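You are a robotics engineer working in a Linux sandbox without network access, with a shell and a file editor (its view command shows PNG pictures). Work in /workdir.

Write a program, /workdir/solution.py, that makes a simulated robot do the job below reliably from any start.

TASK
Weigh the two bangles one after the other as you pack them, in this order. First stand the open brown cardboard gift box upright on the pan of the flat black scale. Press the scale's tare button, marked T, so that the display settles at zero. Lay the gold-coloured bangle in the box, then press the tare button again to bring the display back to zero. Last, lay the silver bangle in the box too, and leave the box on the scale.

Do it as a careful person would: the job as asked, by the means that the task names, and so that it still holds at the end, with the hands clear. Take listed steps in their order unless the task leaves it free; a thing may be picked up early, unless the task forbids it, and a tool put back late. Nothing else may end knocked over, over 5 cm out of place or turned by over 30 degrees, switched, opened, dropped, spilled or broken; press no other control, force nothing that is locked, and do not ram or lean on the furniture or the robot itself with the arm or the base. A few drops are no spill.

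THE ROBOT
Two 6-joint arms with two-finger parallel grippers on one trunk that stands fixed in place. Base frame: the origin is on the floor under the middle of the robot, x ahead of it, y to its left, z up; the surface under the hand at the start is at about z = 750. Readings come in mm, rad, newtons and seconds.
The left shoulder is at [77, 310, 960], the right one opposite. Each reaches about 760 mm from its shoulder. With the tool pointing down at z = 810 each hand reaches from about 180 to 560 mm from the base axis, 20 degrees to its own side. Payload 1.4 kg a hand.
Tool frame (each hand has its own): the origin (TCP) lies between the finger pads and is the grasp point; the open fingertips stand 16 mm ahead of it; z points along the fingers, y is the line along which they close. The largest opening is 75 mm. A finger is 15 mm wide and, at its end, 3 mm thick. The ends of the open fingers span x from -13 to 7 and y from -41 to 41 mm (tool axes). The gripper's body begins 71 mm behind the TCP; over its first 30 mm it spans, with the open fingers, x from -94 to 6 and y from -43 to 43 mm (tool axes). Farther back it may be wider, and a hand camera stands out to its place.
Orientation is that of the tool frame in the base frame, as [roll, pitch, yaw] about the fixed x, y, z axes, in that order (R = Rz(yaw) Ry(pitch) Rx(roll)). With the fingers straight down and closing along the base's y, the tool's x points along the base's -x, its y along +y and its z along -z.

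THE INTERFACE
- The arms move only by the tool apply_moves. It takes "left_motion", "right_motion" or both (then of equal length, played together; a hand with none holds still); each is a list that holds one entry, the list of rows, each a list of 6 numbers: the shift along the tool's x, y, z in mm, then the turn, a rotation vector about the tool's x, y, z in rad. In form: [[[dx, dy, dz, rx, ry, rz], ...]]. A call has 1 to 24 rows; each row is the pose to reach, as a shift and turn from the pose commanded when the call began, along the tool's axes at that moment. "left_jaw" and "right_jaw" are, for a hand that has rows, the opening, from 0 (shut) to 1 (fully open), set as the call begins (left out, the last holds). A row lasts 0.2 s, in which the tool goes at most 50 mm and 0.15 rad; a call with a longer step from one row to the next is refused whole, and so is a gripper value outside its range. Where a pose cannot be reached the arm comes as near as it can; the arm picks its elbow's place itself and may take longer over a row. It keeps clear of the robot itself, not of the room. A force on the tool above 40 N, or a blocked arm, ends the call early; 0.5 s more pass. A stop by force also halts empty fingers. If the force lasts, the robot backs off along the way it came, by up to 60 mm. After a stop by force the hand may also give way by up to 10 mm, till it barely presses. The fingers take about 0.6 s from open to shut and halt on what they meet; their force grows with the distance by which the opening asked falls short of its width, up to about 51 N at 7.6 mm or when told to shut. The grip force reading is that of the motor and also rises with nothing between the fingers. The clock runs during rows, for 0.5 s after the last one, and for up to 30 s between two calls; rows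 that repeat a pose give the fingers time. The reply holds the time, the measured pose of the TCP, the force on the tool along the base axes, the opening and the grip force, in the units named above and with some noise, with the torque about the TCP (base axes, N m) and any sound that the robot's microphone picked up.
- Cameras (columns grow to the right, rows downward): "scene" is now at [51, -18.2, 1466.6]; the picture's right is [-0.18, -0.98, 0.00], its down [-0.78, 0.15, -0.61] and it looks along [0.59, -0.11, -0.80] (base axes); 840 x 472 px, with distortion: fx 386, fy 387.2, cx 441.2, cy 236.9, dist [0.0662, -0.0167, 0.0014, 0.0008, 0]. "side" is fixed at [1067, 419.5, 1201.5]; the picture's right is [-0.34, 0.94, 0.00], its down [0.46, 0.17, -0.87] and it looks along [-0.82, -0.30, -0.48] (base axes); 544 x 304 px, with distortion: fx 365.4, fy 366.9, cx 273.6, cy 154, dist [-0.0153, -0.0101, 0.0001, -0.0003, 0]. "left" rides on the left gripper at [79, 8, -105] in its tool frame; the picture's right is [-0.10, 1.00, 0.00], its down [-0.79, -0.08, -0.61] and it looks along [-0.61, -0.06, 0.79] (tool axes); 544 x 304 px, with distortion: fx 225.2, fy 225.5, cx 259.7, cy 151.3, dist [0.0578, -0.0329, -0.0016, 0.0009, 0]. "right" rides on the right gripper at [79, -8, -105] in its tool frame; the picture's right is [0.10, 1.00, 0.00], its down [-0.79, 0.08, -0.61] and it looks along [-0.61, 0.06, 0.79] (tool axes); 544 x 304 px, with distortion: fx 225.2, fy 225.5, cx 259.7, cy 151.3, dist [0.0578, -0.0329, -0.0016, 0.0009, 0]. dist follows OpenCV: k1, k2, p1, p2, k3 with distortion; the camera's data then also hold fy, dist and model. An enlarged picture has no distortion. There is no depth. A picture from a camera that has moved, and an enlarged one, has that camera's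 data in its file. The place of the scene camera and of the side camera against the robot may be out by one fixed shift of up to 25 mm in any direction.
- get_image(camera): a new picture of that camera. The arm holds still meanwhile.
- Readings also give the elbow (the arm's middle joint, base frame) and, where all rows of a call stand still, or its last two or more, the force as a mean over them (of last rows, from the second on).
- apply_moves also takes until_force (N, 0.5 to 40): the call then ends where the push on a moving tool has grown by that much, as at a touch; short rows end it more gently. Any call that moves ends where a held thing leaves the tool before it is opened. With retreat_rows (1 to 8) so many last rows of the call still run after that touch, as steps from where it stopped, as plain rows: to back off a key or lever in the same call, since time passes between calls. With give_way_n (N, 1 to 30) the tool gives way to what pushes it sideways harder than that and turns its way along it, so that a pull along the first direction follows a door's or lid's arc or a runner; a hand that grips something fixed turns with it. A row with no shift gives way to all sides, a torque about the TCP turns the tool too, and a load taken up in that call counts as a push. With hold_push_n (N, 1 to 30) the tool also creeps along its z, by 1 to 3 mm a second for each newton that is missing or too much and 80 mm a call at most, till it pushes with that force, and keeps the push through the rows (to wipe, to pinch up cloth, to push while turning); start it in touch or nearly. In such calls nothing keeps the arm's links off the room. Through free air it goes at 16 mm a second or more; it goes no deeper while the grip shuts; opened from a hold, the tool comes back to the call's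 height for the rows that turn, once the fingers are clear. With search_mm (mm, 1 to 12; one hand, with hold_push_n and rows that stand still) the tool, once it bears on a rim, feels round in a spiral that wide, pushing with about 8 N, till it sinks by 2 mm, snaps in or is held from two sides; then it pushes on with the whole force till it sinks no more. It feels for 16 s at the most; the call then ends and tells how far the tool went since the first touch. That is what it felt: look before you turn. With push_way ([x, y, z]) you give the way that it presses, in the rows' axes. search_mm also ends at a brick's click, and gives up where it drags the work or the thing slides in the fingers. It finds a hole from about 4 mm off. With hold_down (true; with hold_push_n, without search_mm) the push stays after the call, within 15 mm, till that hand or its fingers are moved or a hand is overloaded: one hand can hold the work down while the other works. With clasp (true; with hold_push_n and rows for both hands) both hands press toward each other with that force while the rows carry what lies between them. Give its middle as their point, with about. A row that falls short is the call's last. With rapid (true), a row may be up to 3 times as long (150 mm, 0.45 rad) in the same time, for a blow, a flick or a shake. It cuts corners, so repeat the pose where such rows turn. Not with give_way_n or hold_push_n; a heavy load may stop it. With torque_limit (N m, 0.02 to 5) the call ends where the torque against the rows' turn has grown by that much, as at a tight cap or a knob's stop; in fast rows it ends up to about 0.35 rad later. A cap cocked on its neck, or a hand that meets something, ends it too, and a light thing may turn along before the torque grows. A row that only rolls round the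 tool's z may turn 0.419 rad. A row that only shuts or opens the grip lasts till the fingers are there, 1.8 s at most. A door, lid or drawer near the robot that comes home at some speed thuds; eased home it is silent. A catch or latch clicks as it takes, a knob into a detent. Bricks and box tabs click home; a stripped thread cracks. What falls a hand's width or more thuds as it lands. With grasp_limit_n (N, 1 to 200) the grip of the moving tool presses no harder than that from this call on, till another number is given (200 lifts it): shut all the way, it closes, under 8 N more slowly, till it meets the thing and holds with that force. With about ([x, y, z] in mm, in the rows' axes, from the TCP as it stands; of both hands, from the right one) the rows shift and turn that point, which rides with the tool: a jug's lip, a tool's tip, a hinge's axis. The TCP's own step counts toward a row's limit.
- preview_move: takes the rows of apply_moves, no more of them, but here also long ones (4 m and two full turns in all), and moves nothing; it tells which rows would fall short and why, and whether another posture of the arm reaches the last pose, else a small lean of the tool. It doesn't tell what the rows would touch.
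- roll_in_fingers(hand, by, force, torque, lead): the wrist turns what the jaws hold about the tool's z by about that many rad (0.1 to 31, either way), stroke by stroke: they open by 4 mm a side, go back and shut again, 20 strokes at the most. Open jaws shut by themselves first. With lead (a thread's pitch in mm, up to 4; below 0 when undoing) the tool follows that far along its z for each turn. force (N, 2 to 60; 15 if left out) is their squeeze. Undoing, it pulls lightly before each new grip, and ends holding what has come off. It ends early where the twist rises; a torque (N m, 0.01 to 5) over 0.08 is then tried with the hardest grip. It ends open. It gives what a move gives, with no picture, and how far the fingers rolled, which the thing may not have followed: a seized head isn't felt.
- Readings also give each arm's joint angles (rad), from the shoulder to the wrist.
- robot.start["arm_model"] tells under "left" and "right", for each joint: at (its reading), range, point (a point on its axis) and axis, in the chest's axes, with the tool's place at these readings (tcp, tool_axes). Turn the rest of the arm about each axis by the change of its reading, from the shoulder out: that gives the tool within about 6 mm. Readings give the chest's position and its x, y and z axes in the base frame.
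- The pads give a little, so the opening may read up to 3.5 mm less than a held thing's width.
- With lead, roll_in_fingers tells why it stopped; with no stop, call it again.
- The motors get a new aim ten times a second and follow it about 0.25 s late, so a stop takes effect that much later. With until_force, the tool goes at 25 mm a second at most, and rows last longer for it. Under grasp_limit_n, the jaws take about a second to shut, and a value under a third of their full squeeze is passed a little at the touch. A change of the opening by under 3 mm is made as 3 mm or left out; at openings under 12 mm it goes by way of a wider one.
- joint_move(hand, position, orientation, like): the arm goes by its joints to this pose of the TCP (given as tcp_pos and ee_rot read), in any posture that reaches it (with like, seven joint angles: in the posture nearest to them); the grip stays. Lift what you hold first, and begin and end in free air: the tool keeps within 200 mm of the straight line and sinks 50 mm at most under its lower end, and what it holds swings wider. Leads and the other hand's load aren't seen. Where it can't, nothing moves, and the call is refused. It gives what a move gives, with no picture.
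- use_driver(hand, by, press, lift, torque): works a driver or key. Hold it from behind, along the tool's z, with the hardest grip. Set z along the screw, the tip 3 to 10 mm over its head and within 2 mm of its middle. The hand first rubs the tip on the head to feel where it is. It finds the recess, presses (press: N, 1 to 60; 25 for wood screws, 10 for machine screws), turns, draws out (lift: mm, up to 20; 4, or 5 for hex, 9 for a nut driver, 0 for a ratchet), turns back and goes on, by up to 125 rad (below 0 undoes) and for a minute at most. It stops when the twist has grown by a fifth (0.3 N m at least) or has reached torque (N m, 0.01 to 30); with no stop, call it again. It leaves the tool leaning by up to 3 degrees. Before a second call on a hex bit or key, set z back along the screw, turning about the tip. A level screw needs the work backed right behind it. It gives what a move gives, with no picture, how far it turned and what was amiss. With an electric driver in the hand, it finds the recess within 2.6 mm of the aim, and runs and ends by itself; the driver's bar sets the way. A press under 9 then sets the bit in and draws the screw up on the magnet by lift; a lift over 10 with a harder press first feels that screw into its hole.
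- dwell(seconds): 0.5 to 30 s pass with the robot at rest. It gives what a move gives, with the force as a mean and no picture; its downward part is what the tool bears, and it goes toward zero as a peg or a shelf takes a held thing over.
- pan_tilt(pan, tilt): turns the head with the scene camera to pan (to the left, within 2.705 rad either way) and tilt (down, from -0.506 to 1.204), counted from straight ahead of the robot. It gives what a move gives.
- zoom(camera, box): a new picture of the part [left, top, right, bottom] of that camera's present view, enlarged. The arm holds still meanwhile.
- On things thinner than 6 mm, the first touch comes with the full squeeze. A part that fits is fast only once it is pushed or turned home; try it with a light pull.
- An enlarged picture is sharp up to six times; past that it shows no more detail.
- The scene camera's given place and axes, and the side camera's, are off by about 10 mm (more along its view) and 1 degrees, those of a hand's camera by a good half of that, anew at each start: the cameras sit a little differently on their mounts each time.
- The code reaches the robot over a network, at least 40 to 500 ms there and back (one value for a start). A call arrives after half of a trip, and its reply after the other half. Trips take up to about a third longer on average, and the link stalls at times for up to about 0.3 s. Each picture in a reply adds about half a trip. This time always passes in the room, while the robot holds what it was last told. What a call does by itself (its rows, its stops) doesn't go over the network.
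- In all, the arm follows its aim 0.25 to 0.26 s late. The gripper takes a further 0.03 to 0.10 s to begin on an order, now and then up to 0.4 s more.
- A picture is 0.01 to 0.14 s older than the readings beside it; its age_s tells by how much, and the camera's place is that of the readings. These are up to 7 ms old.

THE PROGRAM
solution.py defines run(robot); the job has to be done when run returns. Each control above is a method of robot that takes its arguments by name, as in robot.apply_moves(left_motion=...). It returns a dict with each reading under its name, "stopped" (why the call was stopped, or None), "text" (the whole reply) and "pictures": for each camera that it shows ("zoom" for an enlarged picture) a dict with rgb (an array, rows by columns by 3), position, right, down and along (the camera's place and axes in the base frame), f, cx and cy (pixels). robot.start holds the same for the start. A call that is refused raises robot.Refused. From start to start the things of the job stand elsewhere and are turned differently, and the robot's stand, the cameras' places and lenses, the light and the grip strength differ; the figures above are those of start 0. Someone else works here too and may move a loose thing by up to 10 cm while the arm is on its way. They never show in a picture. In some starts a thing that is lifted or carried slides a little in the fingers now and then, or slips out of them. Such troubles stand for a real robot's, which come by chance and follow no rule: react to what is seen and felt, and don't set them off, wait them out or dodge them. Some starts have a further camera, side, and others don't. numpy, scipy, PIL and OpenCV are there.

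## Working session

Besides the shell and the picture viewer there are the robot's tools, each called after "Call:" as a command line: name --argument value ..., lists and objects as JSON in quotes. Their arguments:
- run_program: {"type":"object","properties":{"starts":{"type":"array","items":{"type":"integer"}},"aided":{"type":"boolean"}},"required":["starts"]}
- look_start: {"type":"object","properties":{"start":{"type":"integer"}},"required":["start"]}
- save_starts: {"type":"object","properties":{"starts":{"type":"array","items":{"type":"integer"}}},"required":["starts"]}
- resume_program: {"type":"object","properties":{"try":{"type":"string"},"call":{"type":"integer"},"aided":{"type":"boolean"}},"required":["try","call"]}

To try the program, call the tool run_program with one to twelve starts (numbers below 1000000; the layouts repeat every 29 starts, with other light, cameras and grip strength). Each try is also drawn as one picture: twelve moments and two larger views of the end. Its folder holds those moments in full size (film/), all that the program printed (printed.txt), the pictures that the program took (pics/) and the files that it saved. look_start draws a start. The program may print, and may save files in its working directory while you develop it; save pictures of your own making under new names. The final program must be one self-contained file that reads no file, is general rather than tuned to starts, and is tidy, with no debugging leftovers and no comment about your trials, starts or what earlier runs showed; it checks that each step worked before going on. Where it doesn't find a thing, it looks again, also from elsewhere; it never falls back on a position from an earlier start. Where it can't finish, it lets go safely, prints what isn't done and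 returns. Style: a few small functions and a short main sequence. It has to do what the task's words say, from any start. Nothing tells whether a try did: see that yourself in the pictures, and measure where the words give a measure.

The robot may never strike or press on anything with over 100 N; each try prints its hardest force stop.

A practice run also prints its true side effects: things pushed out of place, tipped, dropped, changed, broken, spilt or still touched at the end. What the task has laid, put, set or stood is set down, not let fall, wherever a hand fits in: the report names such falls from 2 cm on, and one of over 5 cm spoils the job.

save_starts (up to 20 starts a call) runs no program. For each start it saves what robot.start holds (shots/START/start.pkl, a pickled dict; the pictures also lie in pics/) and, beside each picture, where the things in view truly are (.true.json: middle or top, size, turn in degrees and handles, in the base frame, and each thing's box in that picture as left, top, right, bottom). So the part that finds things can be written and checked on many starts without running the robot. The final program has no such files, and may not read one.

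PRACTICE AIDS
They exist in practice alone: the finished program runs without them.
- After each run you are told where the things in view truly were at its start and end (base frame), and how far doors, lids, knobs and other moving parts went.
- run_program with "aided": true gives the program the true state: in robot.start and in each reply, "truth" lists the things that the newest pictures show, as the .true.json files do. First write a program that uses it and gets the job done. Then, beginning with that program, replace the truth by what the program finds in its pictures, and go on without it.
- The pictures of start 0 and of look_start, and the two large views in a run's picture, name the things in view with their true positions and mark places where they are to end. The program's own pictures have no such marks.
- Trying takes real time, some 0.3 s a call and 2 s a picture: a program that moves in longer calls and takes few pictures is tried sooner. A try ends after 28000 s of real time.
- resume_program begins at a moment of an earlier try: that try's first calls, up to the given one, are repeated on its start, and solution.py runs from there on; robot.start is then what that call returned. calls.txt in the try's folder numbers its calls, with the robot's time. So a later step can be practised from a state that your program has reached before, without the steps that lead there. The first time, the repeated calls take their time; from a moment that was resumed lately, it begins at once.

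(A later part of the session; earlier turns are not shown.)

View /workdir/v/s.png

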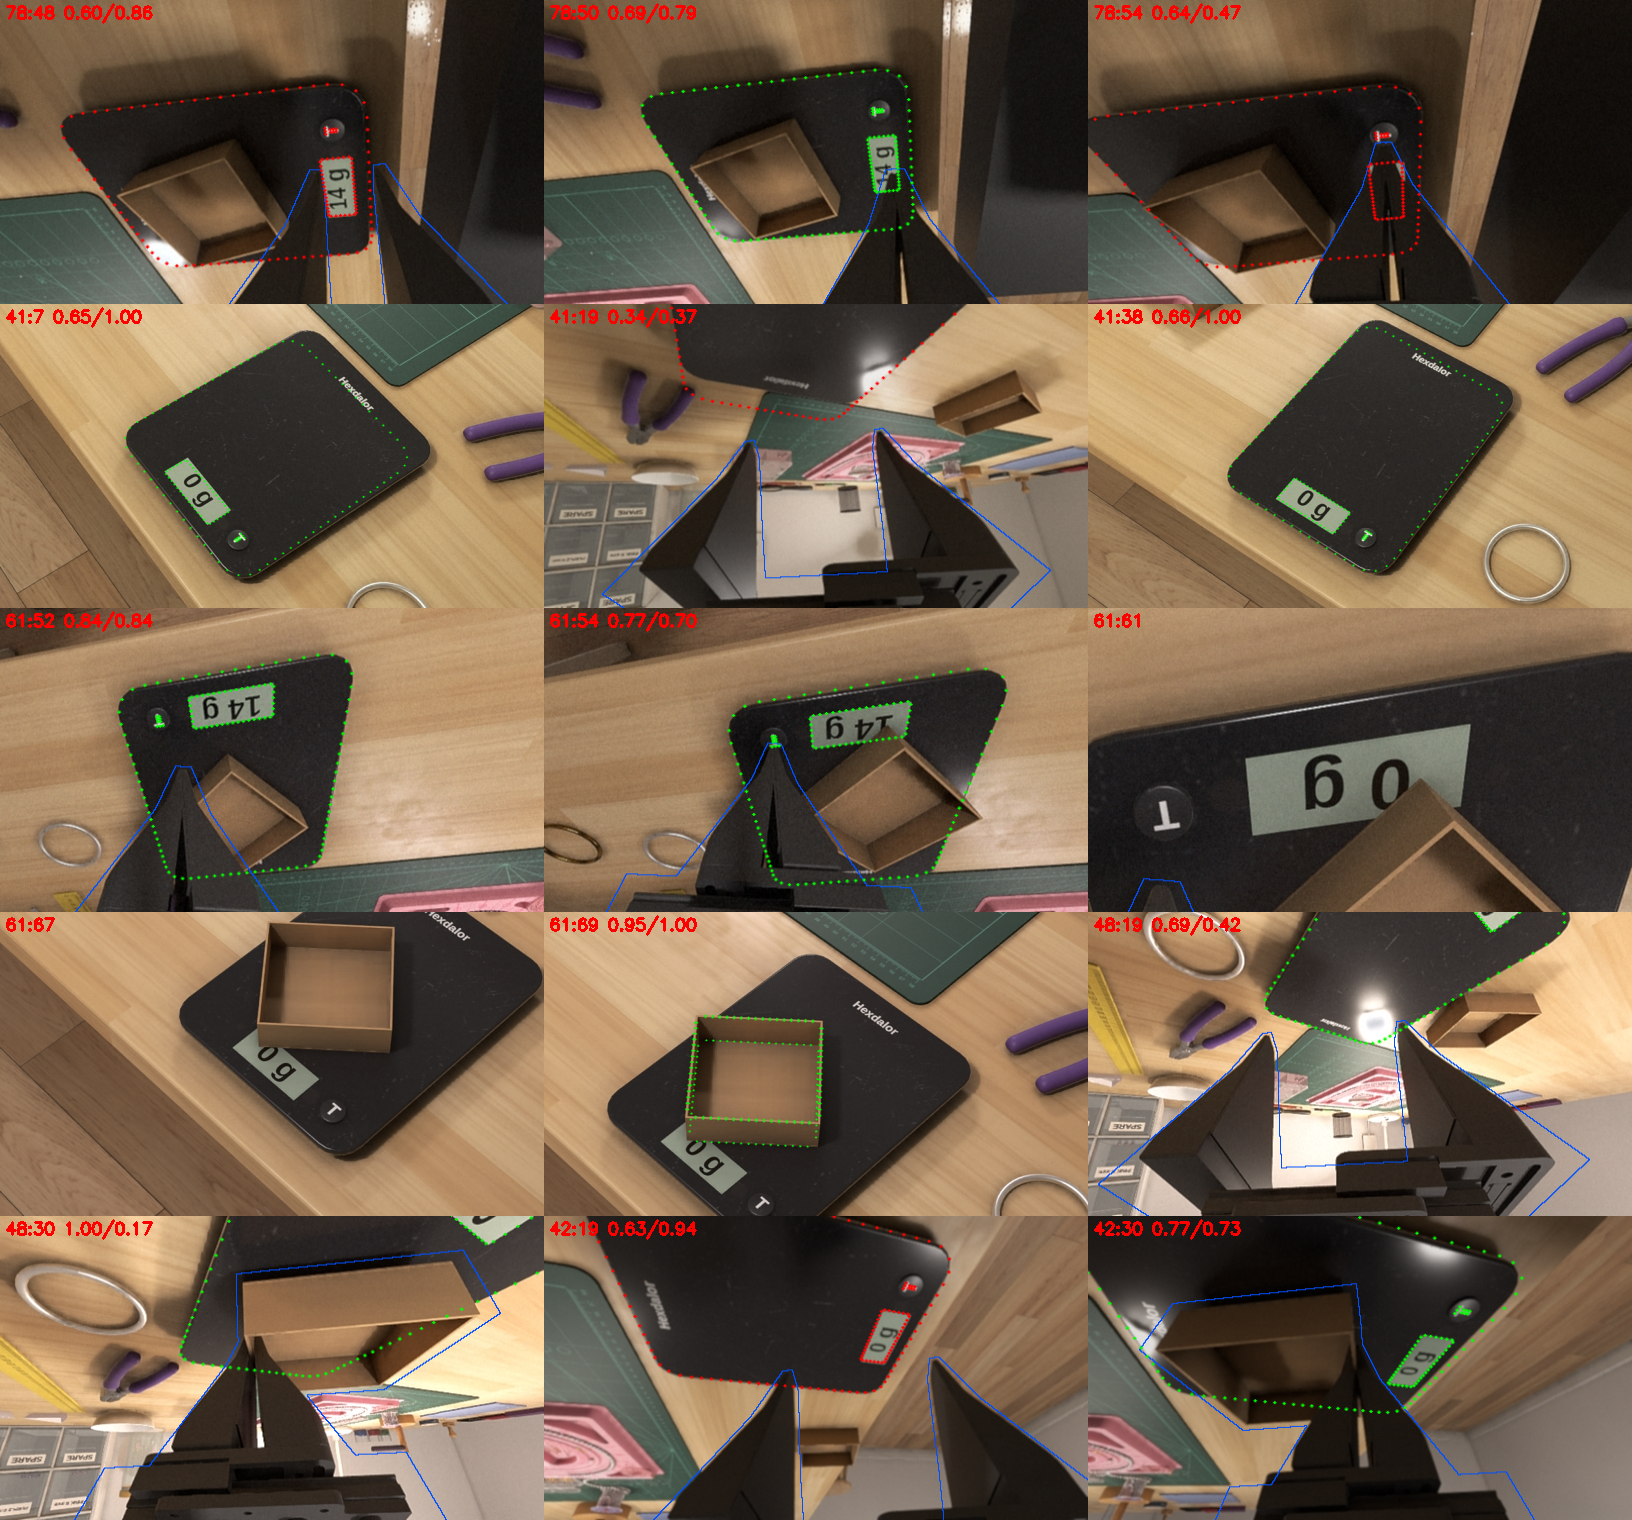

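```bash
cd /workdir && cat build.sh && wc -l src/* && cat src/10_geom.py src/20_vision.py
```

```text
#!/bin/sh
cd /workdir; if [ "$1" = final ]; then cat src/[0-9]*.py > solution.py; else cat src/[0-9]*.py debug.py > solution.py; fi; python3 -m py_compile solution.py && wc -l solution.py
   86 src/10_geom.py
  266 src/20_vision.py
  296 src/30_arm.py
  116 src/40_plan.py
  225 src/50_job.py
  989 total
"""Weigh two bangles into a gift box on a kitchen scale, taring after the box and after the first bangle.

Things are found by fitting their outlines to pictures: roughly with the head camera, then closely
with the camera of the hand that works, relative to that hand's own fingertips.
"""
from collections import namedtuple

import cv2
import numpy as np
from scipy.ndimage import gaussian_filter1d, maximum_filter
from scipy.spatial.transform import Rotation

X, Y, Z = np.eye(3)
DOWN = np.diag([-1.0, 1.0, -1.0])

# Sizes in mm. Each thing's own frame lies in the middle of its underside, the scale's on its top.
TABLE_Z, SCALE_HEIGHT = 750.0, 18.0
BOX_HALF, BOX_HEIGHT, BOX_WALL = 45.0, 28.0, 1.5
RING_RADIUS, RING_TUBE = 33.1, 2.5
PAN = np.array([0.0, 18.0, 0.0])
DISPLAY = np.array([0.0, -85.0, 0.0])
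BUTTON = np.array([55.0, -85.0, 3.0])
TIP = np.array([1.0, 0.0, 16.0])
FULL_OPENING = 75.0


class Trouble(Exception):
    """A step of the job could not be done."""


def rot(vector):
    return cv2.Rodrigues(np.asarray(vector, float))[0]


def rotvec(matrix):
    return Rotation.from_matrix(matrix).as_rotvec()


def unit(v):
    return v / np.maximum(np.linalg.norm(v, axis=-1, keepdims=True), 1e-9)


def flat(v):
    return v * [1, 1, 0]


def heading(v):
    return np.arctan2(v[1], v[0])


def levelling(up):
    """The least turn that brings the direction `up` to the vertical."""
    return rot(unit(np.cross(up, Z)) * np.arccos(np.clip(up[2], -1, 1)))


class Pose(namedtuple("Pose", "p R")):
    """A place and an orientation. `a @ b` chains poses, `a(points)` maps points out of a's frame."""

    def __call__(self, points):
        return np.asarray(points, float) @ self.R.T + self.p

    def __matmul__(self, other):
        return Pose(self(other.p), self.R @ other.R)

    def inverse(self):
        return Pose(-self.R.T @ self.p, self.R.T)

    def moved(self, shift):
        return Pose(self.p + shift, self.R)

    def turned(self, turn, about):
        return Pose(about + turn @ (self.p - about), turn @ self.R)

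    def tilt(self):
        return np.arccos(np.clip(abs(self.R[2, 2]), 0, 1))


def upright(place, yaw=0.0):
    return Pose(np.asarray(place, float), rot(yaw * Z))


def disc(centre, radius):
    """Eight points on a level circle."""
    return np.array([centre + rot(k * np.pi / 4 * Z) @ X * radius for k in range(8)])


# ---------------------------------------------------------------- outlines of the things

def polyline(corners, spacing, weight=1.0, sense=1):
    """Rows (point, tangent, weight, sense) along an edge that is brighter on its right (1), left (-1) or either (0)."""
    corners, rows = np.asarray(corners, float), []
    for a, b in zip(corners, corners[1:]):
        n = max(1, int(np.linalg.norm(b - a) / spacing))
        rows += [np.r_[a + (b - a) * (k + 0.5) / n, unit(b - a), weight, sense] for k in range(n)]
    return np.array(rows)


def rectangle(half_x, half_y):
    return np.array([[half_x, -half_y, 0], [half_x, half_y, 0], [-half_x, half_y, 0],
                     [-half_x, -half_y, 0], [half_x, -half_y, 0]])


def box_outline(eye):
    """Three edges of each wall: the top and the foot of the face that is seen from `eye`, and the rim's other edge."""
    inner, edges = BOX_HALF - BOX_WALL, [[], [], []]
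    for out in (X, Y, -X, -Y):
        outside = eye @ out > BOX_HALF
        ends = np.outer([1, -1] if outside else [-1, 1], np.cross(Z, out) * (inner - 3))
        face, back = (BOX_HALF, inner) if outside else (inner, BOX_HALF)
        foot = polyline(ends + out * face, 5, 0.5, 0 if outside else -1)
        if not outside:
            foot[:, 2] = BOX_WALL
            through = foot[:, :3] + (eye - foot[:, :3]) * (BOX_HEIGHT - BOX_WALL) / (eye[2] - BOX_WALL)
            foot[:, 6] *= np.abs(through[:, :2]).max(axis=1) < inner - 2
        edges[0].append(polyline(ends + out * face + BOX_HEIGHT * Z, 5))
        edges[1].append(polyline(ends + out * back + BOX_HEIGHT * Z, 5, 0.5, -1))
        edges[2].append(foot)
    return np.vstack(sum(edges, []))


def scale_outline(eye):
    """The rounded plate, the display and the stem and bar of the T."""
    arc = np.linspace(0, np.pi / 2, 4)
    corners = [[sx * 65 + 20 * np.cos(a + k * np.pi / 2), sy * 90 + 20 * np.sin(a + k * np.pi / 2), 0]
               for k, (sx, sy) in enumerate([(1, 1), (-1, 1), (-1, -1), (1, -1)]) for a in arc]
    plate = polyline(corners + corners[:1], 9)
    facing = np.sum(np.cross(plate[:, 3:6], Z) * (eye - plate[:, :3]), axis=1) > 0
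    plate[:, 2] = np.where(facing, -3.5, -0.5)
    plate[facing, 6] = 0.1
    letter = [[[-1, -4, 0], [-1, 2, 0]], [[1, 2, 0], [1, -4, 0]], [[-3.5, 4.6, 0], [3.5, 4.6, 0]]]
    return np.vstack([plate, polyline(DISPLAY + rectangle(30.3, 12.2)[::-1], 4)]
                     + [polyline(BUTTON + stroke, 1.9, 2.0) for stroke in letter])


def ring_outline(eye):
    """The middle line of a bangle's tube."""
    a = np.linspace(0, 2 * np.pi, 61)
    return polyline(np.c_[RING_RADIUS * np.cos(a), RING_RADIUS * np.sin(a), np.full(61, RING_TUBE)], 10)


def finger_outline(eye):
    """The edges round the tips of the open fingers, in the tool's frame, as the hand's camera sees them."""
    edge = np.array([[-24, 0.5, -6], [-4.7, 0.3, 16], [7, 0.3, 16], [7, 2.9, 16], [7, 6.4, -4]])
    edge += Y * FULL_OPENING / 2
    return np.vstack([polyline(edge[::-1], 1.2), polyline(edge * [1, -1, 1], 1.2)])


def finger_solids(opening):
    """Convex pieces that enclose the fingers and the gripper's body with a little to spare, in the tool's frame."""
    cuts = [[[x, y, z] for x in (back, 8) for y in (-1, thick)]
            for z, back, thick in ((17, -6, 4), (-18, -37, 11), (-70, -95, 31))]
    pieces = [np.array(a + b) + Y * opening / 2 for a, b in zip(cuts, cuts[1:])]
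    body = np.array([[x, y, z] for x in (-95, 8) for y in (-45, 45) for z in (-68, -90)])
    return pieces + [piece * [1, -1, 1] for piece in pieces] + [body]


def held_solids(kind, pose):
    """Convex pieces that enclose the box or a bangle."""
    if kind is BOX:
        return [pose(np.vstack([rectangle(48, 48) + z * Z for z in (-2, BOX_HEIGHT + 2)]))]
    piece = np.array([[RING_RADIUS + x, y, z] for x in (-3.5, 3) for y in (-7, 7) for z in (0, 2 * RING_TUBE)])
    return [(pose @ upright(0 * Z, k * np.pi / 8))(piece) for k in range(16)]


# tint: weights of log red, green and blue in which the thing stands out; tube: half width of a ridge, 0 for edges;
# level: height of its main outline; half: half its length and width; size: a radius that holds it;
# turns: the yaws at which it looks different; contrast: the least step in the tint that counts.
Kind = namedtuple("Kind", "name outline tint tube level half size turns contrast")
GREY = (0.4, 0.4, 0.2)
BOX = Kind("box", box_outline, GREY, 0, BOX_HEIGHT, (45, 45), 70, np.radians(np.arange(0, 90, 6)), 0.10)
SCALE = Kind("scale", scale_outline, GREY, 0, 0, (85, 110), 140, np.radians(np.arange(0, 360, 5)), 0.25)
GOLD = Kind("gold bangle", ring_outline, (0.6, 0, -1.0), RING_TUBE, RING_TUBE, (36, 36), 45, [0.0], 0.12)
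SILVER = Kind("silver bangle", ring_outline, (-0.8, 0, 1.0), RING_TUBE, RING_TUBE, (36, 36), 45, [0.0], 0.10)
FINGERS = Kind("fingers", finger_outline, GREY, 0, 0, (13, 41), 50, [0.0], 0.12)


# ---------------------------------------------------------------- pictures

def sample(image, at, outside=np.nan):
    at = at.astype(np.float32)
    return cv2.remap(image, at[..., 0], at[..., 1], cv2.INTER_LINEAR,
                     borderMode=cv2.BORDER_CONSTANT, borderValue=(outside,) * 3)


def camera_pose(picture):
    axes = np.c_[picture["right"], picture["down"], picture["along"]]
    return Pose(np.array(picture["position"], float), Rotation.from_matrix(axes).as_matrix())


class View:
    """An undistorted picture with its camera. What the fingers hide is blanked to NaN."""

    def __init__(self, picture, camera=None):
        self.camera = camera or camera_pose(picture)
        self.f, self.centre = picture["f"], np.array([picture["cx"], picture["cy"]])
        self.logs = np.log(cv2.GaussianBlur(picture["rgb"].astype(np.float32), (0, 0), 0.6) + 8)

    def project(self, points):
        q = self.camera.inverse()(points)
        return self.f * q[..., :2] / np.maximum(q[..., 2:], 1) + self.centre

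    def blank(self, solid):
        mask = np.zeros(self.logs.shape[:2], np.uint8)
        cv2.fillConvexPoly(mask, cv2.convexHull(self.project(solid).astype(np.int32)), 1)
        self.logs[mask > 0] = np.nan

    def channel(self, tint):
        return self.logs @ np.array(tint, np.float32)

    def plan(self, tint, frame, half_x, half_y, step):
        """The x-y plane of `frame` as seen square on, with x along the columns and y along the rows."""
        x, y = np.meshgrid(np.arange(-half_x, half_x + step / 2, step), np.arange(-half_y, half_y + step / 2, step))
        at = self.project(frame(np.dstack([x, y, 0 * x])))
        pixels = step * self.f / np.linalg.norm(frame.p - self.camera.p)
        image = self.channel(tint)
        return sample(cv2.GaussianBlur(image, (0, 0), 0.35 * pixels) if pixels > 1.5 else image, at)


# ---------------------------------------------------------------- finding things

Fit = namedtuple("Fit", "pose match seen")


def edge_offsets(view, image, kind, pose, reach):
    """How far the picture's edges lie beside the outline at `pose`, looking `reach` mm to either side."""
    rows = kind.outline(pose.inverse()(view.camera.p))
    points, tangents = pose(rows[:, :3]), rows[:, 3:6] @ pose.R.T
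    at = view.project(points)
    across = unit(view.project(points + 0.1 * tangents) - at)[:, ::-1] * [-1, 1]
    mm = view.camera.inverse()(points)[:, 2] / view.f
    step = 0.25
    offsets = np.arange(-reach - 6, reach + 6 + step / 2, step)
    lines = at[:, None] + across[:, None] * (offsets / mm[:, None])[..., None]
    beside = across[:, None, ::-1] * [1, -1] * (0.8 / mm)[:, None, None]
    profile = (sample(image, lines - beside) + sample(image, lines) + sample(image, lines + beside)) / 3
    blur = max(0.3, reach / 10, 0.5 * np.median(mm), 0.4 * kind.tube)
    gap = int(round(1.5 * (kind.tube or blur) / step))
    if kind.tube:
        ground = np.median(np.nan_to_num(profile, nan=np.nanmedian(image[::8, ::8])), axis=1, keepdims=True)
        profile = 3 * kind.contrast * np.tanh(np.maximum(profile - ground, -kind.contrast) / (3 * kind.contrast))
    profile = gaussian_filter1d(profile, blur / step, axis=1, truncate=2)
    before, after = np.roll(profile, gap, axis=1), np.roll(profile, -gap, axis=1)
    response = profile - np.maximum(before, after) if kind.tube else after - before
    seen = np.isfinite(response[:, len(offsets) // 2])
    response = np.nan_to_num(np.where(rows[:, 7:], response * rows[:, 7:], np.abs(response)))
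    peaks = (response >= np.roll(response, 1, axis=1)) & (response >= np.roll(response, -1, axis=1))
    votes = response
    if kind is BOX:
        shading = np.minimum(np.roll(response, 3 * gap, axis=1), np.roll(response, -3 * gap, axis=1))
        response = np.maximum(response - np.maximum(shading, 0), 0)
        votes = np.tanh(response / (2 * kind.contrast))
        together = maximum_filter(votes * (rows[:, 6:7] > 0), (1, 5)).reshape(3, -1, len(offsets)).mean(axis=0)
        votes = votes * np.tile(together, (3, 1)) ** 2
    best = np.argmax(peaks * (np.abs(offsets) <= reach) * votes * np.exp(-0.7 * (offsets / reach) ** 2), axis=1)
    strength = response[np.arange(len(best)), best] * (np.abs(offsets[best]) <= reach)
    return points, across, mm, offsets[best], np.clip(strength / kind.contrast, 0, 1.5) * seen, rows[:, 6], seen


def refine(view, kind, start, reaches=(8, 8, 5, 5, 3, 3, 2, 1.5, 1.5), slack=(30, 30, 15, 0.08, 0.08, 0.3), pivot=0 * Z):
    """Fits the outline to the picture; `slack` is how far its `pivot` may well be shifted, and it turned about that."""
    image, pose = view.channel(kind.tint), start
    prior = np.diag(1 / np.array(slack, float))
    for reach in reaches:
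        points, across, mm, offset, strength, weight, seen = edge_offsets(view, image, kind, pose, reach)
        rays = view.camera.inverse()(points)
        normal = np.c_[across, -np.sum(across * rays[:, :2], axis=1) / rays[:, 2]] @ view.camera.R.T
        slope = np.c_[normal, np.cross(points - pose(pivot), normal)]
        drift = np.r_[start(pivot) - pose(pivot), rotvec(start.R @ pose.R.T)]
        change = np.zeros(6)
        for scatter in (0.6 * reach, 0.35 * reach, 0.25 * reach, 0.2 * reach):
            w = np.sqrt(weight * strength) / (1 + ((offset - slope @ change) / scatter) ** 2) / (2 * scatter)
            change = np.linalg.lstsq(np.r_[slope * w[:, None], prior], np.r_[offset * w, prior @ drift], rcond=None)[0]
        pose = pose.turned(rot(change[3:]), pose(pivot)).moved(change[:3])
    hit = np.minimum(strength, 1) * (np.abs(offset - slope @ change) < np.maximum(0.8, 0.7 * mm))
    weight = weight ** 2 if kind is BOX else weight
    return Fit(pose, (hit @ weight) / max(seen @ weight, 1e-6), (seen @ weight) / weight.sum())


def candidates(view, kind, around, radius, turns, count):
    """The likeliest level poses within `radius` of a place, by sliding the outline over a plan at that height."""
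    step = 2.0 if kind is not SCALE else 3.0
    margin, half = int(kind.size / step) + 1, int(radius / step)
    extent = (margin + half) * step
    plan = cv2.GaussianBlur(view.plan(kind.tint, upright(around + kind.level * Z), extent, extent, step), (5, 5), 0.7)
    maps = []
    for a in np.arange(16) * np.pi / 8:
        cells = np.round((2.6 if kind.tube else 1.3) * np.array([np.sin(a), np.cos(a)])).astype(int)
        ahead, behind = np.roll(plan, -cells, axis=(0, 1)), np.roll(plan, cells, axis=(0, 1))
        value = plan - np.maximum(ahead, behind) if kind.tube else ahead - behind
        value = np.abs(value) if kind is BOX else value
        maps.append(np.nan_to_num(np.tanh(value / (2.5 * kind.contrast)), nan=0.15))
    rows = kind.outline(1e4 * Z)
    rows = rows[(np.abs(rows[:, 2] - kind.level) < 1) & (rows[:, 7] > 0)]
    best, yaws = np.full((2 * half + 1,) * 2, -np.inf), np.zeros((2 * half + 1,) * 2)
    for yaw in turns:
        cells = np.round(upright(0 * Z, yaw)(rows[:, :3])[:, :2] / step).astype(int) + margin
        ways = np.round((np.arctan2(-rows[:, 3], rows[:, 4]) + yaw) * 8 / np.pi).astype(int) % 16
        score = sum(maps[k][y:y + 2 * half + 1, x:x + 2 * half + 1] for (x, y), k in zip(cells, ways))
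        yaws[score > best] = yaw
        best = np.maximum(best, score)
    peaks = sorted(np.argwhere(best == maximum_filter(best, 7)), key=lambda cell: -best[tuple(cell)])
    return [upright(around + step * np.array([x - half, y - half, 0]), yaws[y, x]) for y, x in peaks[:count]]


def merit(fit):
    return fit.match * min(1, 0.4 + fit.seen)


def believable(fit):
    return merit(fit) > 0.62 and fit.seen > 0.25


def find(view, kind, expected, radius):
    """The best fit of a thing within `radius` of where it is expected, and at about that height.

    The expected pose is tried first, then the likeliest places round it, then shifts of the best fit so far.
    """
    def fitted(start):
        fit = refine(view, kind, start)
        doubt = max(0, abs(fit.pose.p[2] - expected.p[2]) - 11) / 40 + max(0, fit.pose.tilt() - 0.5)
        return fit._replace(match=fit.match - doubt)

    best = fitted(expected)
    if merit(best) < 0.93:
        turns = heading(expected.R[:, 0]) + np.radians([-8, -4, 0, 4, 8]) if kind is SCALE else kind.turns
        best = max([best] + [fitted(start) for up in (-10, 0, 10)
                             for start in candidates(view, kind, expected.p + up * Z, radius, turns, 4)], key=merit)
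    for _ in range(2):
        if best.match < 0.93:
            start = upright(flat(best.pose.p) + expected.p[2] * Z, heading(best.pose.R[:, 0]))
            nearby = [best.pose, start] + [start.moved(shift) for shift in disc(0 * Z, 11) @ start.R.T]
            best = max([best] + [fitted(start) for start in nearby], key=merit)
    return best


def shows_zero(view, scale):
    """Whether the display reads nought: True, False, or None if it can't be read."""
    plan = view.plan(GREY, scale @ upright(DISPLAY), 28, 11, 0.25)[::-1]
    if not np.isfinite(plan).all():
        return None
    ink = cv2.morphologyEx(plan, cv2.MORPH_BLACKHAT, np.ones((21, 21)))
    ink = ink / np.maximum(cv2.dilate(ink, np.ones((89, 41))), 0.3)
    outlines, links = cv2.findContours((ink > 0.5).astype(np.uint8), cv2.RETR_CCOMP, cv2.CHAIN_APPROX_SIMPLE)
    boxes = [cv2.boundingRect(outline) for outline in outlines]
    glyphs = sorted((box[0], k) for k, box in enumerate(boxes) if links[0, k, 3] < 0 and box[3] > 30)
    if len(glyphs) < 2:
        return None
    first = glyphs[0][1]
    holes = [box[3] for k, box in enumerate(boxes) if links[0, k, 3] == first]
    return len(glyphs) == 2 and max(holes, default=0) > 0.55 * boxes[first][3]
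```

```bash
cd /workdir && cat src/30_arm.py src/40_plan.py
```

```text
# ---------------------------------------------------------------- arms and cameras

JOINTS = [0, 1, 3, 4, 5, 6]
HAND_HULL = np.array([[x, y, z] for x in (-94, 6) for y in (-46, 46) for z in (-71, -110)]
                     + [[x, y, z] for x in (62, 100) for y in (-25, 25) for z in (-88, -128)], float)
SHELF_FRONT, SHELF_TOP = 165.0, 915.0


def pointing(facing, pitch=0.0, roll=0.0):
    """Fingers down with the camera looking along `facing`; pitch leans them that way, roll toward the tool's y."""
    return rot(facing * Z) @ rot(roll * X) @ rot(-pitch * Y) @ DOWN


def enlarged(robot, name, picture, camera, points):
    """An enlarged picture of the part of a camera's view that holds these points."""
    q = camera.inverse()(points)
    at = picture["f"] * q[:, :2] / np.maximum(q[:, 2:], 20) + [picture["cx"], picture["cy"]]
    frame = np.array(picture["rgb"].shape[1::-1], float)
    low, high = np.clip(at.min(axis=0), 0, frame), np.clip(at.max(axis=0), 0, frame)
    size = frame * np.clip(np.max((high - low) / frame), 1 / 6, 1)
    corner = np.clip((low + high - size) / 2, 0, frame - size)
    return robot.zoom(camera=name, box=[int(v) for v in np.r_[corner, corner + size]])["pictures"]["zoom"]


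def backed(tool, distance):
    return tool @ upright(-distance * Z)


def between(start, goal, stride, turning):
    """Poses on the straight way to the goal, at most `stride` mm and `turning` rad apart."""
    turn = rotvec(goal.R @ start.R.T)
    n = int(max(np.linalg.norm(goal.p - start.p) / stride, np.linalg.norm(turn) / turning)) + 1
    return [Pose(start.p + (goal.p - start.p) * k / n, rot(turn * k / n) @ start.R) for k in range(1, n + 1)]


def apart(a, b):
    """How far two poses are from each other, in mm; a degree counts as one."""
    return max(np.linalg.norm(a.p - b.p), np.degrees(np.linalg.norm(rotvec(a.R.T @ b.R))))


class Hand:
    """One arm with its gripper and camera.

    `lean` is the turn from the orientation that is read to the true one, as last seen against something level.
    """

    def __init__(self, robot, side):
        self.robot, self.side = robot, side
        model, chest = robot.start["arm_model"][side], np.array(robot.start["chest position"])
        self.zero, self.limits = np.array(model["at"])[JOINTS], np.array(model["range"])[JOINTS]
        self.points, self.axes = np.array(model["point"])[JOINTS] + chest, unit(np.array(model["axis"])[JOINTS])
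        self.home = Pose(model["tcp"] + chest, Rotation.from_matrix(np.transpose(model["tool_axes"])).as_matrix())
        self.base, self.lean = flat(self.points[0]), np.eye(3)
        self.note(robot.start)
        self.command = self.read
        self.picture = robot.start["pictures"][side]
        self.mount = self.pose.inverse() @ camera_pose(self.picture)
        self.calibrated = False

    def note(self, reply):
        self.read = Pose(np.array(reply[self.side + "_tcp_pos"]),
                         Rotation.from_euler("xyz", reply[self.side + "_ee_rot"]).as_matrix())
        self.joints = np.array(reply[self.side + "_joint angles"])[JOINTS]
        self.opening, self.stopped = reply[self.side + "_width"], reply["stopped"]
        self.reach = np.linalg.norm(flat(self.read.p - self.base))
        self.clicked = "click" in str(reply.get("heard"))

    @property
    def pose(self):
        return Pose(self.read.p, self.lean @ self.read.R)

    def forward(self, q):
        """Tool places, orientations and Jacobians for rows of joint angles."""
        R, t, axes, points = np.tile(np.eye(3), (len(q), 1, 1)), np.zeros((len(q), 3)), [], []
        for axis, point, angle in zip(self.axes, self.points, (q - self.zero).T):
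            axes.append(R @ axis)
            points.append(R @ point + t)
            R = R @ Rotation.from_rotvec(np.outer(angle, axis)).as_matrix()
            t = points[-1] - R @ point
        p, axes = R @ self.home.p + t, np.stack(axes, axis=1)
        swing = np.cross(axes, p[:, None] - np.stack(points, axis=1))
        return p, R @ self.home.R, np.concatenate([swing, 200 * axes], axis=2)

    def solve(self, poses):
        """Joint angles that come nearest to these poses, and by how many mm they miss."""
        p, R = np.array([pose.p for pose in poses]), self.lean.T @ np.array([pose.R for pose in poses])
        bearing = np.arctan2(*(p - self.base).T[1::-1])
        twist = (bearing - np.arctan2(R[:, 1, 1], R[:, 0, 1]) + 1.5 * np.pi) % (2 * np.pi) - np.pi
        q = np.tile([0, 0.7, 1.3, 0.9, np.pi / 2, 0], (len(p), 1))
        q[:, 0], q[:, 5] = bearing * self.axes[0, 2], twist * self.axes[0, 2]
        for _ in range(25):
            q = np.clip(q, self.limits[:, 0] + 0.03, self.limits[:, 1] - 0.03)
            q[:, 2] = np.maximum(q[:, 2], 0.45)
            at, turned, slopes = self.forward(q)
            miss = np.c_[p - at, 200 * rotvec(R @ turned.transpose(0, 2, 1))]
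            change = np.linalg.solve(slopes @ slopes.transpose(0, 2, 1) + 30 * np.eye(6), slopes @ miss[..., None])[..., 0]
            solved, q = q, q + change / np.maximum(1, np.abs(change).max(axis=1, keepdims=True) / 0.4)
        return solved, np.linalg.norm(miss, axis=1)

    def strain(self, poses):
        """A cost for each pose: 0 if easy, more near the arm's limits, infinite if out of reach or in the way."""
        q, miss = self.solve(poses)
        room = np.minimum(q - self.limits[:, 0], self.limits[:, 1] - q)[:, [0, 1, 3, 4, 5]].min(axis=1)
        hull = np.array([pose(HAND_HULL) for pose in poses])
        shelf = np.maximum(hull[..., 0] - SHELF_FRONT, hull[..., 2] - SHELF_TOP).min(axis=1)
        table = hull[..., 2].min(axis=1) - TABLE_Z - SCALE_HEIGHT
        cost = (40 * np.maximum(0, 0.85 - q[:, 2]) + 60 * np.maximum(0, 0.2 - room)
                + 0.5 * np.maximum(0, 40 - shelf) + np.maximum(0, 20 - table))
        return np.where((miss < 1) & (shelf > 0) & (table > -12), cost, np.inf)

    def within_reach(self, poses):
        """The poses, drawn in toward the shoulder where they lie a little too far out, and their joint angles."""
        for _ in range(15):
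            q, miss = self.solve(poses)
            if miss.max() < 1:
                return poses, q
            poses = [pose.moved(4 * far * unit(flat(self.base - pose.p))) for pose, far in zip(poses, miss >= 1)]
        raise Trouble(f"the {self.side} arm can't reach that far")

    def commands(self, poses, q):
        """What to command for the tool to come to these poses: each joint is led by the play that friction gives it."""
        slopes, band = self.forward(q)[2], np.radians([0.2, self.reach / 540, 0.48, 0.3, 0.3, 0.25])
        gap = np.r_[self.command.p - self.read.p, 200 * rotvec(self.command.R @ self.read.R.T)]
        lead, commands = np.clip(np.linalg.lstsq(slopes[0].T, gap, rcond=None)[0], -band, band), []
        for pose, change, slope in zip(poses, np.diff(q, axis=0), slopes[1:]):
            lead = np.clip(lead + 10 * change, -band, band)
            shift, turn = np.split(lead @ slope, 2)
            commands.append(Pose(pose.p + shift, rot(turn / 200) @ self.lean.T @ pose.R))
        return commands

    def play(self, poses, opening=None, free=False, **options):
        """Runs through the poses, a row each. What a `free` move misses its end by is allowed for from then on."""
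        (_, *poses), q = self.within_reach([self.pose] + poses)
        commands, last = [], self.command
        for command in self.commands(poses, q):
            commands += between(last, command, 45, 0.14)
            last = command
        if opening is not None:
            options[self.side + "_jaw"] = opening / FULL_OPENING
        while commands:
            part, commands = commands[:24], commands[24:]
            rows = [np.r_[step.p, rotvec(step.R)].tolist() for step in (self.command.inverse() @ pose for pose in part)]
            self.note(self.robot.apply_moves(**{self.side + "_motion": [rows]}, **options))
            self.command = self.read if self.stopped else part[-1]
            if self.stopped:
                raise Trouble(f"the {self.side} arm was stopped: {self.stopped}")
        if free:
            astray = apart(self.pose, poses[-1]) > 12
            self.command = self.read if astray else self.command.moved(0.4 * (self.pose.p - poses[-1].p))

    def go(self, goal, stride=20.0):
        """A straight move with `stride` mm to a row."""
        self.play(between(self.pose, goal, stride, 0.08))

    def touch_down(self, goal, push=3.0):
        """Lowers the tool through the goal, from 8 mm above it step by step, till it presses with about `push` N
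        or something clicks. Returns how far above the goal that was."""
        give = 2.5 + push * (self.reach / 370) ** 2
        for height in np.arange(8, -give - 25, -5):
            before = self.pose
            self.go(goal.moved(height * Z), stride=8)
            held_up = self.pose.p[2] - goal.p[2] - height
            if self.clicked or (held_up > give and before.p[2] - self.pose.p[2] < 2.5):
                break
        return self.pose.p[2] - goal.p[2]

    def grip(self, opening, rows=3, **options):
        self.play([self.pose] * rows, opening, **options)

    def release(self):
        """Opens the fingers a little and draws them straight back."""
        self.grip(max(13, self.opening), rows=4)
        self.go(backed(self.pose, 45), stride=8)
        self.go(backed(self.pose, 35))

    def route(self, goal):
        """Poses along the way that the joints take to the goal, with the height changing evenly."""
        share = np.linspace(0, 1, 200)
        p, R, _ = self.forward(self.joints + np.outer(share, self.within_reach([goal])[1][0] - self.joints))
        p += np.outer(1 - share, self.read.p - p[0])
        p[:, 2] = np.linspace(p[0, 2], p[-1, 2], len(p))
        return [Pose(place, self.lean @ turned) for place, turned in zip(p, R)]

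    def follow(self, route, stride=35.0, **options):
        """Plays a finely drawn route in rows of about `stride` mm, easing in and out."""
        length = np.cumsum([0] + [max(np.linalg.norm(b.p - a.p), 380 * np.linalg.norm(rotvec(a.R.T @ b.R)))
                                  for a, b in zip(route, route[1:])])
        n = int(1.2 * length[-1] / stride) + 1
        share = np.arange(1, n + 1) / n
        marks = (share - 0.2 * np.sin(2 * np.pi * share) / (2 * np.pi)) * length[-1]
        self.play([route[k] for k in np.minimum(np.searchsorted(length, marks), len(route) - 1)], free=True, **options)

    def travel(self, goal, **options):
        """Takes the empty hand to a pose, well above the things on the way."""
        route = self.route(goal)
        places = np.array([pose.p for pose in route])
        away = np.minimum(*(np.linalg.norm(flat(places - end), axis=1) for end in places[[0, -1]]))
        lift = np.clip(TABLE_Z + 130 - places[:, 2], 0, 0.7 * away)
        self.follow([pose.moved(up * Z) for pose, up in zip(route, lift)], **options)

    def rise(self, height):
        if height - self.pose.p[2] > 3:
            self.go(self.pose.moved((height - self.pose.p[2]) * Z), stride=12)

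    def park(self):
        """Folds the arm away to its own side, out of the head camera's view."""
        bearing = 1.2 * np.sign(self.base[1])
        goal = Pose(self.base + rot(bearing * Z) @ X * 230 + (TABLE_Z + 250) * Z, pointing(bearing))
        if np.linalg.norm(goal.p - self.pose.p) > 30:
            self.rise(TABLE_Z + 100)
            self.travel(goal, opening=FULL_OPENING)

    def calibrate(self):
        """Finds where the camera really sits on the hand, from a picture of the open fingertips."""
        if self.calibrated:
            return
        rows = finger_outline(None)
        around = np.vstack([rows[:, :3] + 14 * way for way in (X, -X, Y, -Y)])
        view = View(enlarged(self.robot, self.side, self.picture, self.mount, around), self.mount)
        fit = max((refine(view, FINGERS, upright(depth * self.mount.R[:, 2]), (10, 10, 8, 5, 5, 3, 3, 2, 1.5, 1, 1),
                          (4, 4, 6, 0.01, 0.01, 0.01)) for depth in (0, -12, 12)), key=merit)
        if fit.match > 0.8:
            self.mount, self.calibrated = fit.pose.inverse() @ self.mount, True

    def view(self, points):
        camera = self.pose @ self.mount
        view = View(enlarged(self.robot, self.side, self.picture, camera, points), camera)
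        for solid in finger_solids(self.opening):
            view.blank(self.pose(solid))
        return view

    def level(self, pose):
        """Takes a thing that was just seen to be level, and corrects `lean` by it."""
        turn = levelling(pose.R[:, 2])
        if np.linalg.norm(rotvec(turn @ self.lean)) > 0.14:
            return pose
        self.lean = turn @ self.lean
        return pose.turned(turn, self.pose.p)

    def see(self, kind, expected, radius=50, hidden=()):
        """The pose of a thing within `radius` of where it is expected, or None."""
        view = self.view(disc(expected.p + kind.level * Z, kind.size + radius))
        for solid in hidden:
            view.blank(solid)
        fit = find(view, kind, expected, radius)
        return self.level(fit.pose) if believable(fit) else None


class Head:
    """The scene camera, levelled and set to the table's height by the scale once that is found."""

    def __init__(self, robot):
        self.robot, self.picture = robot, robot.start["pictures"]["scene"]
        self.lean, self.shift, self.aim = np.eye(3), np.zeros(3), None

    def turn(self, pan, tilt):
        if self.aim != (pan, tilt):
            self.robot.pan_tilt(pan=float(pan), tilt=float(tilt))
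            self.aim = (pan, tilt)
        height, width = self.picture["rgb"].shape[:2]
        picture = self.robot.zoom(camera="scene", box=[0, 0, width, height])["pictures"]["zoom"]
        self.read = camera_pose(picture)
        return View(picture, self.camera)

    @property
    def camera(self):
        return Pose(self.read.p + self.shift, self.lean @ self.read.R)

    def view(self, points):
        return View(enlarged(self.robot, "scene", self.picture, self.camera, points), self.camera)

    def see(self, kind, expected, radius):
        fit = find(self.view(disc(expected.p + kind.level * Z, kind.size + radius)), kind, expected, radius)
        return fit.pose if believable(fit) else None

    def search(self, kind, heights, near):
        """Looks over the table for a thing, turning the head to other sides if need be."""
        pan = round(heading(near), 1)
        for aim in ((pan, 0.95), (pan + 0.7, 1.05), (pan - 0.7, 1.05)):
            view = self.turn(*aim)
            leads = [(merit(refine(view, kind, start)), start) for z in heights
                     for start in candidates(view, kind, np.array([480.0, 150.0, z]), 620, kind.turns, 8)]
            for promise, start in sorted(leads, key=lambda lead: -lead[0])[:6]:
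                pose = self.see(kind, start, 25) if promise > 0.25 else None
                if pose is not None:
                    return pose
        raise Trouble(f"the {kind.name} is nowhere to be seen")

    def level(self, scale):
        turn = levelling(scale.R[:, 2])
        scale = scale.turned(turn, self.camera.p)
        shift = (TABLE_Z + SCALE_HEIGHT - scale.p[2]) * Z
        self.lean, self.shift = turn @ self.lean, self.shift + shift
        return scale.moved(shift)


# ---------------------------------------------------------------- grasps and where to set things down

# side: the thing's middle lies toward the tool's +y (1) or -y (-1); pitch: the fingers' lean along the wall they pinch.
Hold = namedtuple("Hold", "side pitch")
BOX_HOLDS = [Hold(side, np.radians(pitch)) for side in (1, -1) for pitch in range(0, 40, 5)]
RING_HOLDS = [Hold(1, 0), Hold(-1, 0)]
PINCH_OPENING = 24.0

# A pose for the tool with its cost, and the pose of the thing that it takes or sets down there.
Option = namedtuple("Option", "cost tool thing")


def pinch(kind, hold, facing=0.0, roll=0.0):
    """The tool's pose in a thing's frame when the fingers straddle its wall; a roll leans them toward its middle."""
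    R = pointing(0, hold.pitch, hold.side * roll)
    if kind is BOX:
        low = (PINCH_OPENING / 2 + 3) * np.sin(roll) + 6 * np.sin(hold.pitch)
        tip = np.array([0, -hold.side * (BOX_HALF - BOX_WALL / 2 - 8 * np.tan(roll)), low + max(3, 8 - 12 * roll)])
    else:
        tip = np.array([0, -hold.side * RING_RADIUS, 0])
    return upright(0 * Z, facing) @ Pose(tip - R @ TIP, R)


def tipped(thing, grasp, degrees):
    """The tool's pose that brings what it holds to `thing`, but with the far side still raised by so many degrees."""
    tool = thing @ grasp
    return tool.turned(rot(np.cross(unit(flat(thing.p - tool(TIP))), Z) * np.radians(degrees)), tool(TIP))


def cheapest(hand, options, turning=0.0):
    """The best option with the arm's strain added, and `turning` for each degree that the hand would have to turn."""
    turns = rotvec(np.array([option.tool.R for option in options]) @ hand.pose.R.T)
    costs = (hand.strain([option.tool for option in options]) + [option.cost for option in options]
             + turning * np.degrees(np.linalg.norm(turns, axis=1)))
    return options[np.argmin(costs)]._replace(cost=costs.min())


def choose(hand, options, firmness=0):
    """The best option from where the hand is; the firmer, the more it keeps to the hand's present turn."""
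    option = cheapest(hand, options, turning=0.1 + firmness)
    if option.cost == np.inf:
        raise Trouble(f"it is out of the {hand.side} arm's reach")
    return option


def box_picks(box, hold):
    return [Option(0.3 * degrees + 3 * (degrees > 0), box @ pinch(BOX, hold, wall * np.pi / 2, np.radians(degrees)), box)
            for wall in range(4) for degrees in range(0, 55, 5)]


def box_settings(scale, grasp, packer):
    """Ways to stand the box on the pan; they favour a corner toward the arm that is to pack it."""
    toward = flat(packer.base - scale(PAN))
    stretch = np.clip((np.linalg.norm(toward) - 480) / 60, 0, 1)
    options = []
    for yaw in np.radians(np.arange(0, 360, 7.5)):
        box = upright(scale(PAN) + 6 * stretch * unit(toward), yaw)
        skew = np.degrees(abs((yaw - heading(toward)) % (np.pi / 2) - np.pi / 4))
        options += [Option(0.3 * stretch * skew + 0.8 * degrees, tipped(box, grasp, degrees), box)
                    for degrees in (0, 5, 10, 15)]
    return options


def gap(points, kind, pose):
    """How far the nearest of these points is from a thing, or well above it."""
    at = pose.inverse()(points)
    beside = (np.abs(at[:, :2]) - kind.half).max(axis=1)
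    return np.maximum(beside, 3 * (at[:, 2] - kind.level)).min()


def ring_picks(ring, hold, others):
    """Ways round a bangle; they favour its lowest part, and room for the fingers from the `others`, each (kind, pose)."""
    options = []
    for facing in np.radians(np.arange(0, 360, 10)):
        tool = upright(ring.p) @ pinch(GOLD, hold, facing)
        spoke = tool(TIP) - ring.p
        sloping = RING_RADIUS * unit(spoke - (spoke @ ring.R[:, 2]) / ring.R[2, 2] * Z)
        tool = tool.moved(sloping - spoke)
        finger = tool([[x, -hold.side * 18, z] for x, z in ((7, 16), (-5, 16), (-18, 0), (-45, -25))])
        room = min([gap(finger, kind, pose) for kind, pose in others] + [40])
        raised = sloping[2] + RING_RADIUS * np.sin(ring.tilt())
        options.append(Option(0.5 * (40 - max(room, 0)) + max(0, raised - 5), tool, ring))
    return options


def ring_settings(box, grasp):
    """Ways to lay a bangle in the box; it lies a little off the middle, to leave room for the outer finger."""
    options = []
    for yaw in np.radians(np.arange(0, 360, 10)):
        for degrees in range(0, 21, 4):
            ring = upright(BOX_WALL * Z, yaw)
            finger = tipped(ring, grasp, degrees)([[x, y, -10] for x in (7, -28) for y in (-10, 10)])
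            both = np.vstack([finger, disc(ring.p, RING_RADIUS + RING_TUBE)])[:, :2]
            shift = np.clip(-(both.min(axis=0) + both.max(axis=0)) / 2, -4, 4)
            ring = box @ ring.moved(np.r_[shift, 0])
            options.append(Option(1.5 * (np.ptp(both, axis=0).max() - 78) + 0.4 * degrees, tipped(ring, grasp, degrees), ring))
    return options


def presses(scale):
    """Ways to set the shut fingertips on the tare button."""
    leans = [(0, 0)] + [lean for degrees in (10, 20) for lean in ((degrees, 0), (0, degrees), (0, -degrees))]
    return [Option(pitch + abs(roll), Pose(scale(BUTTON) - R @ TIP, R), scale)
            for facing in range(0, 360, 15) for pitch, roll in leans for R in [pointing(*np.radians([facing, pitch, roll]))]]


def plan_transfer(hands, kind, picks, settings):
    """The hand and hold for which both the pick and the setting down are easiest."""
    plans = [(cheapest(hand, picks(hold)).cost + cheapest(hand, settings(pinch(kind, hold))).cost + 8 * hold.pitch, hand, hold)
             for hand in hands for hold in (BOX_HOLDS if kind is BOX else RING_HOLDS)]
    cost, hand, hold = min(plans, key=lambda plan: plan[0])
    if cost == np.inf:
        raise Trouble(f"the {kind.name} is out of reach")
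    return hand, hold
```

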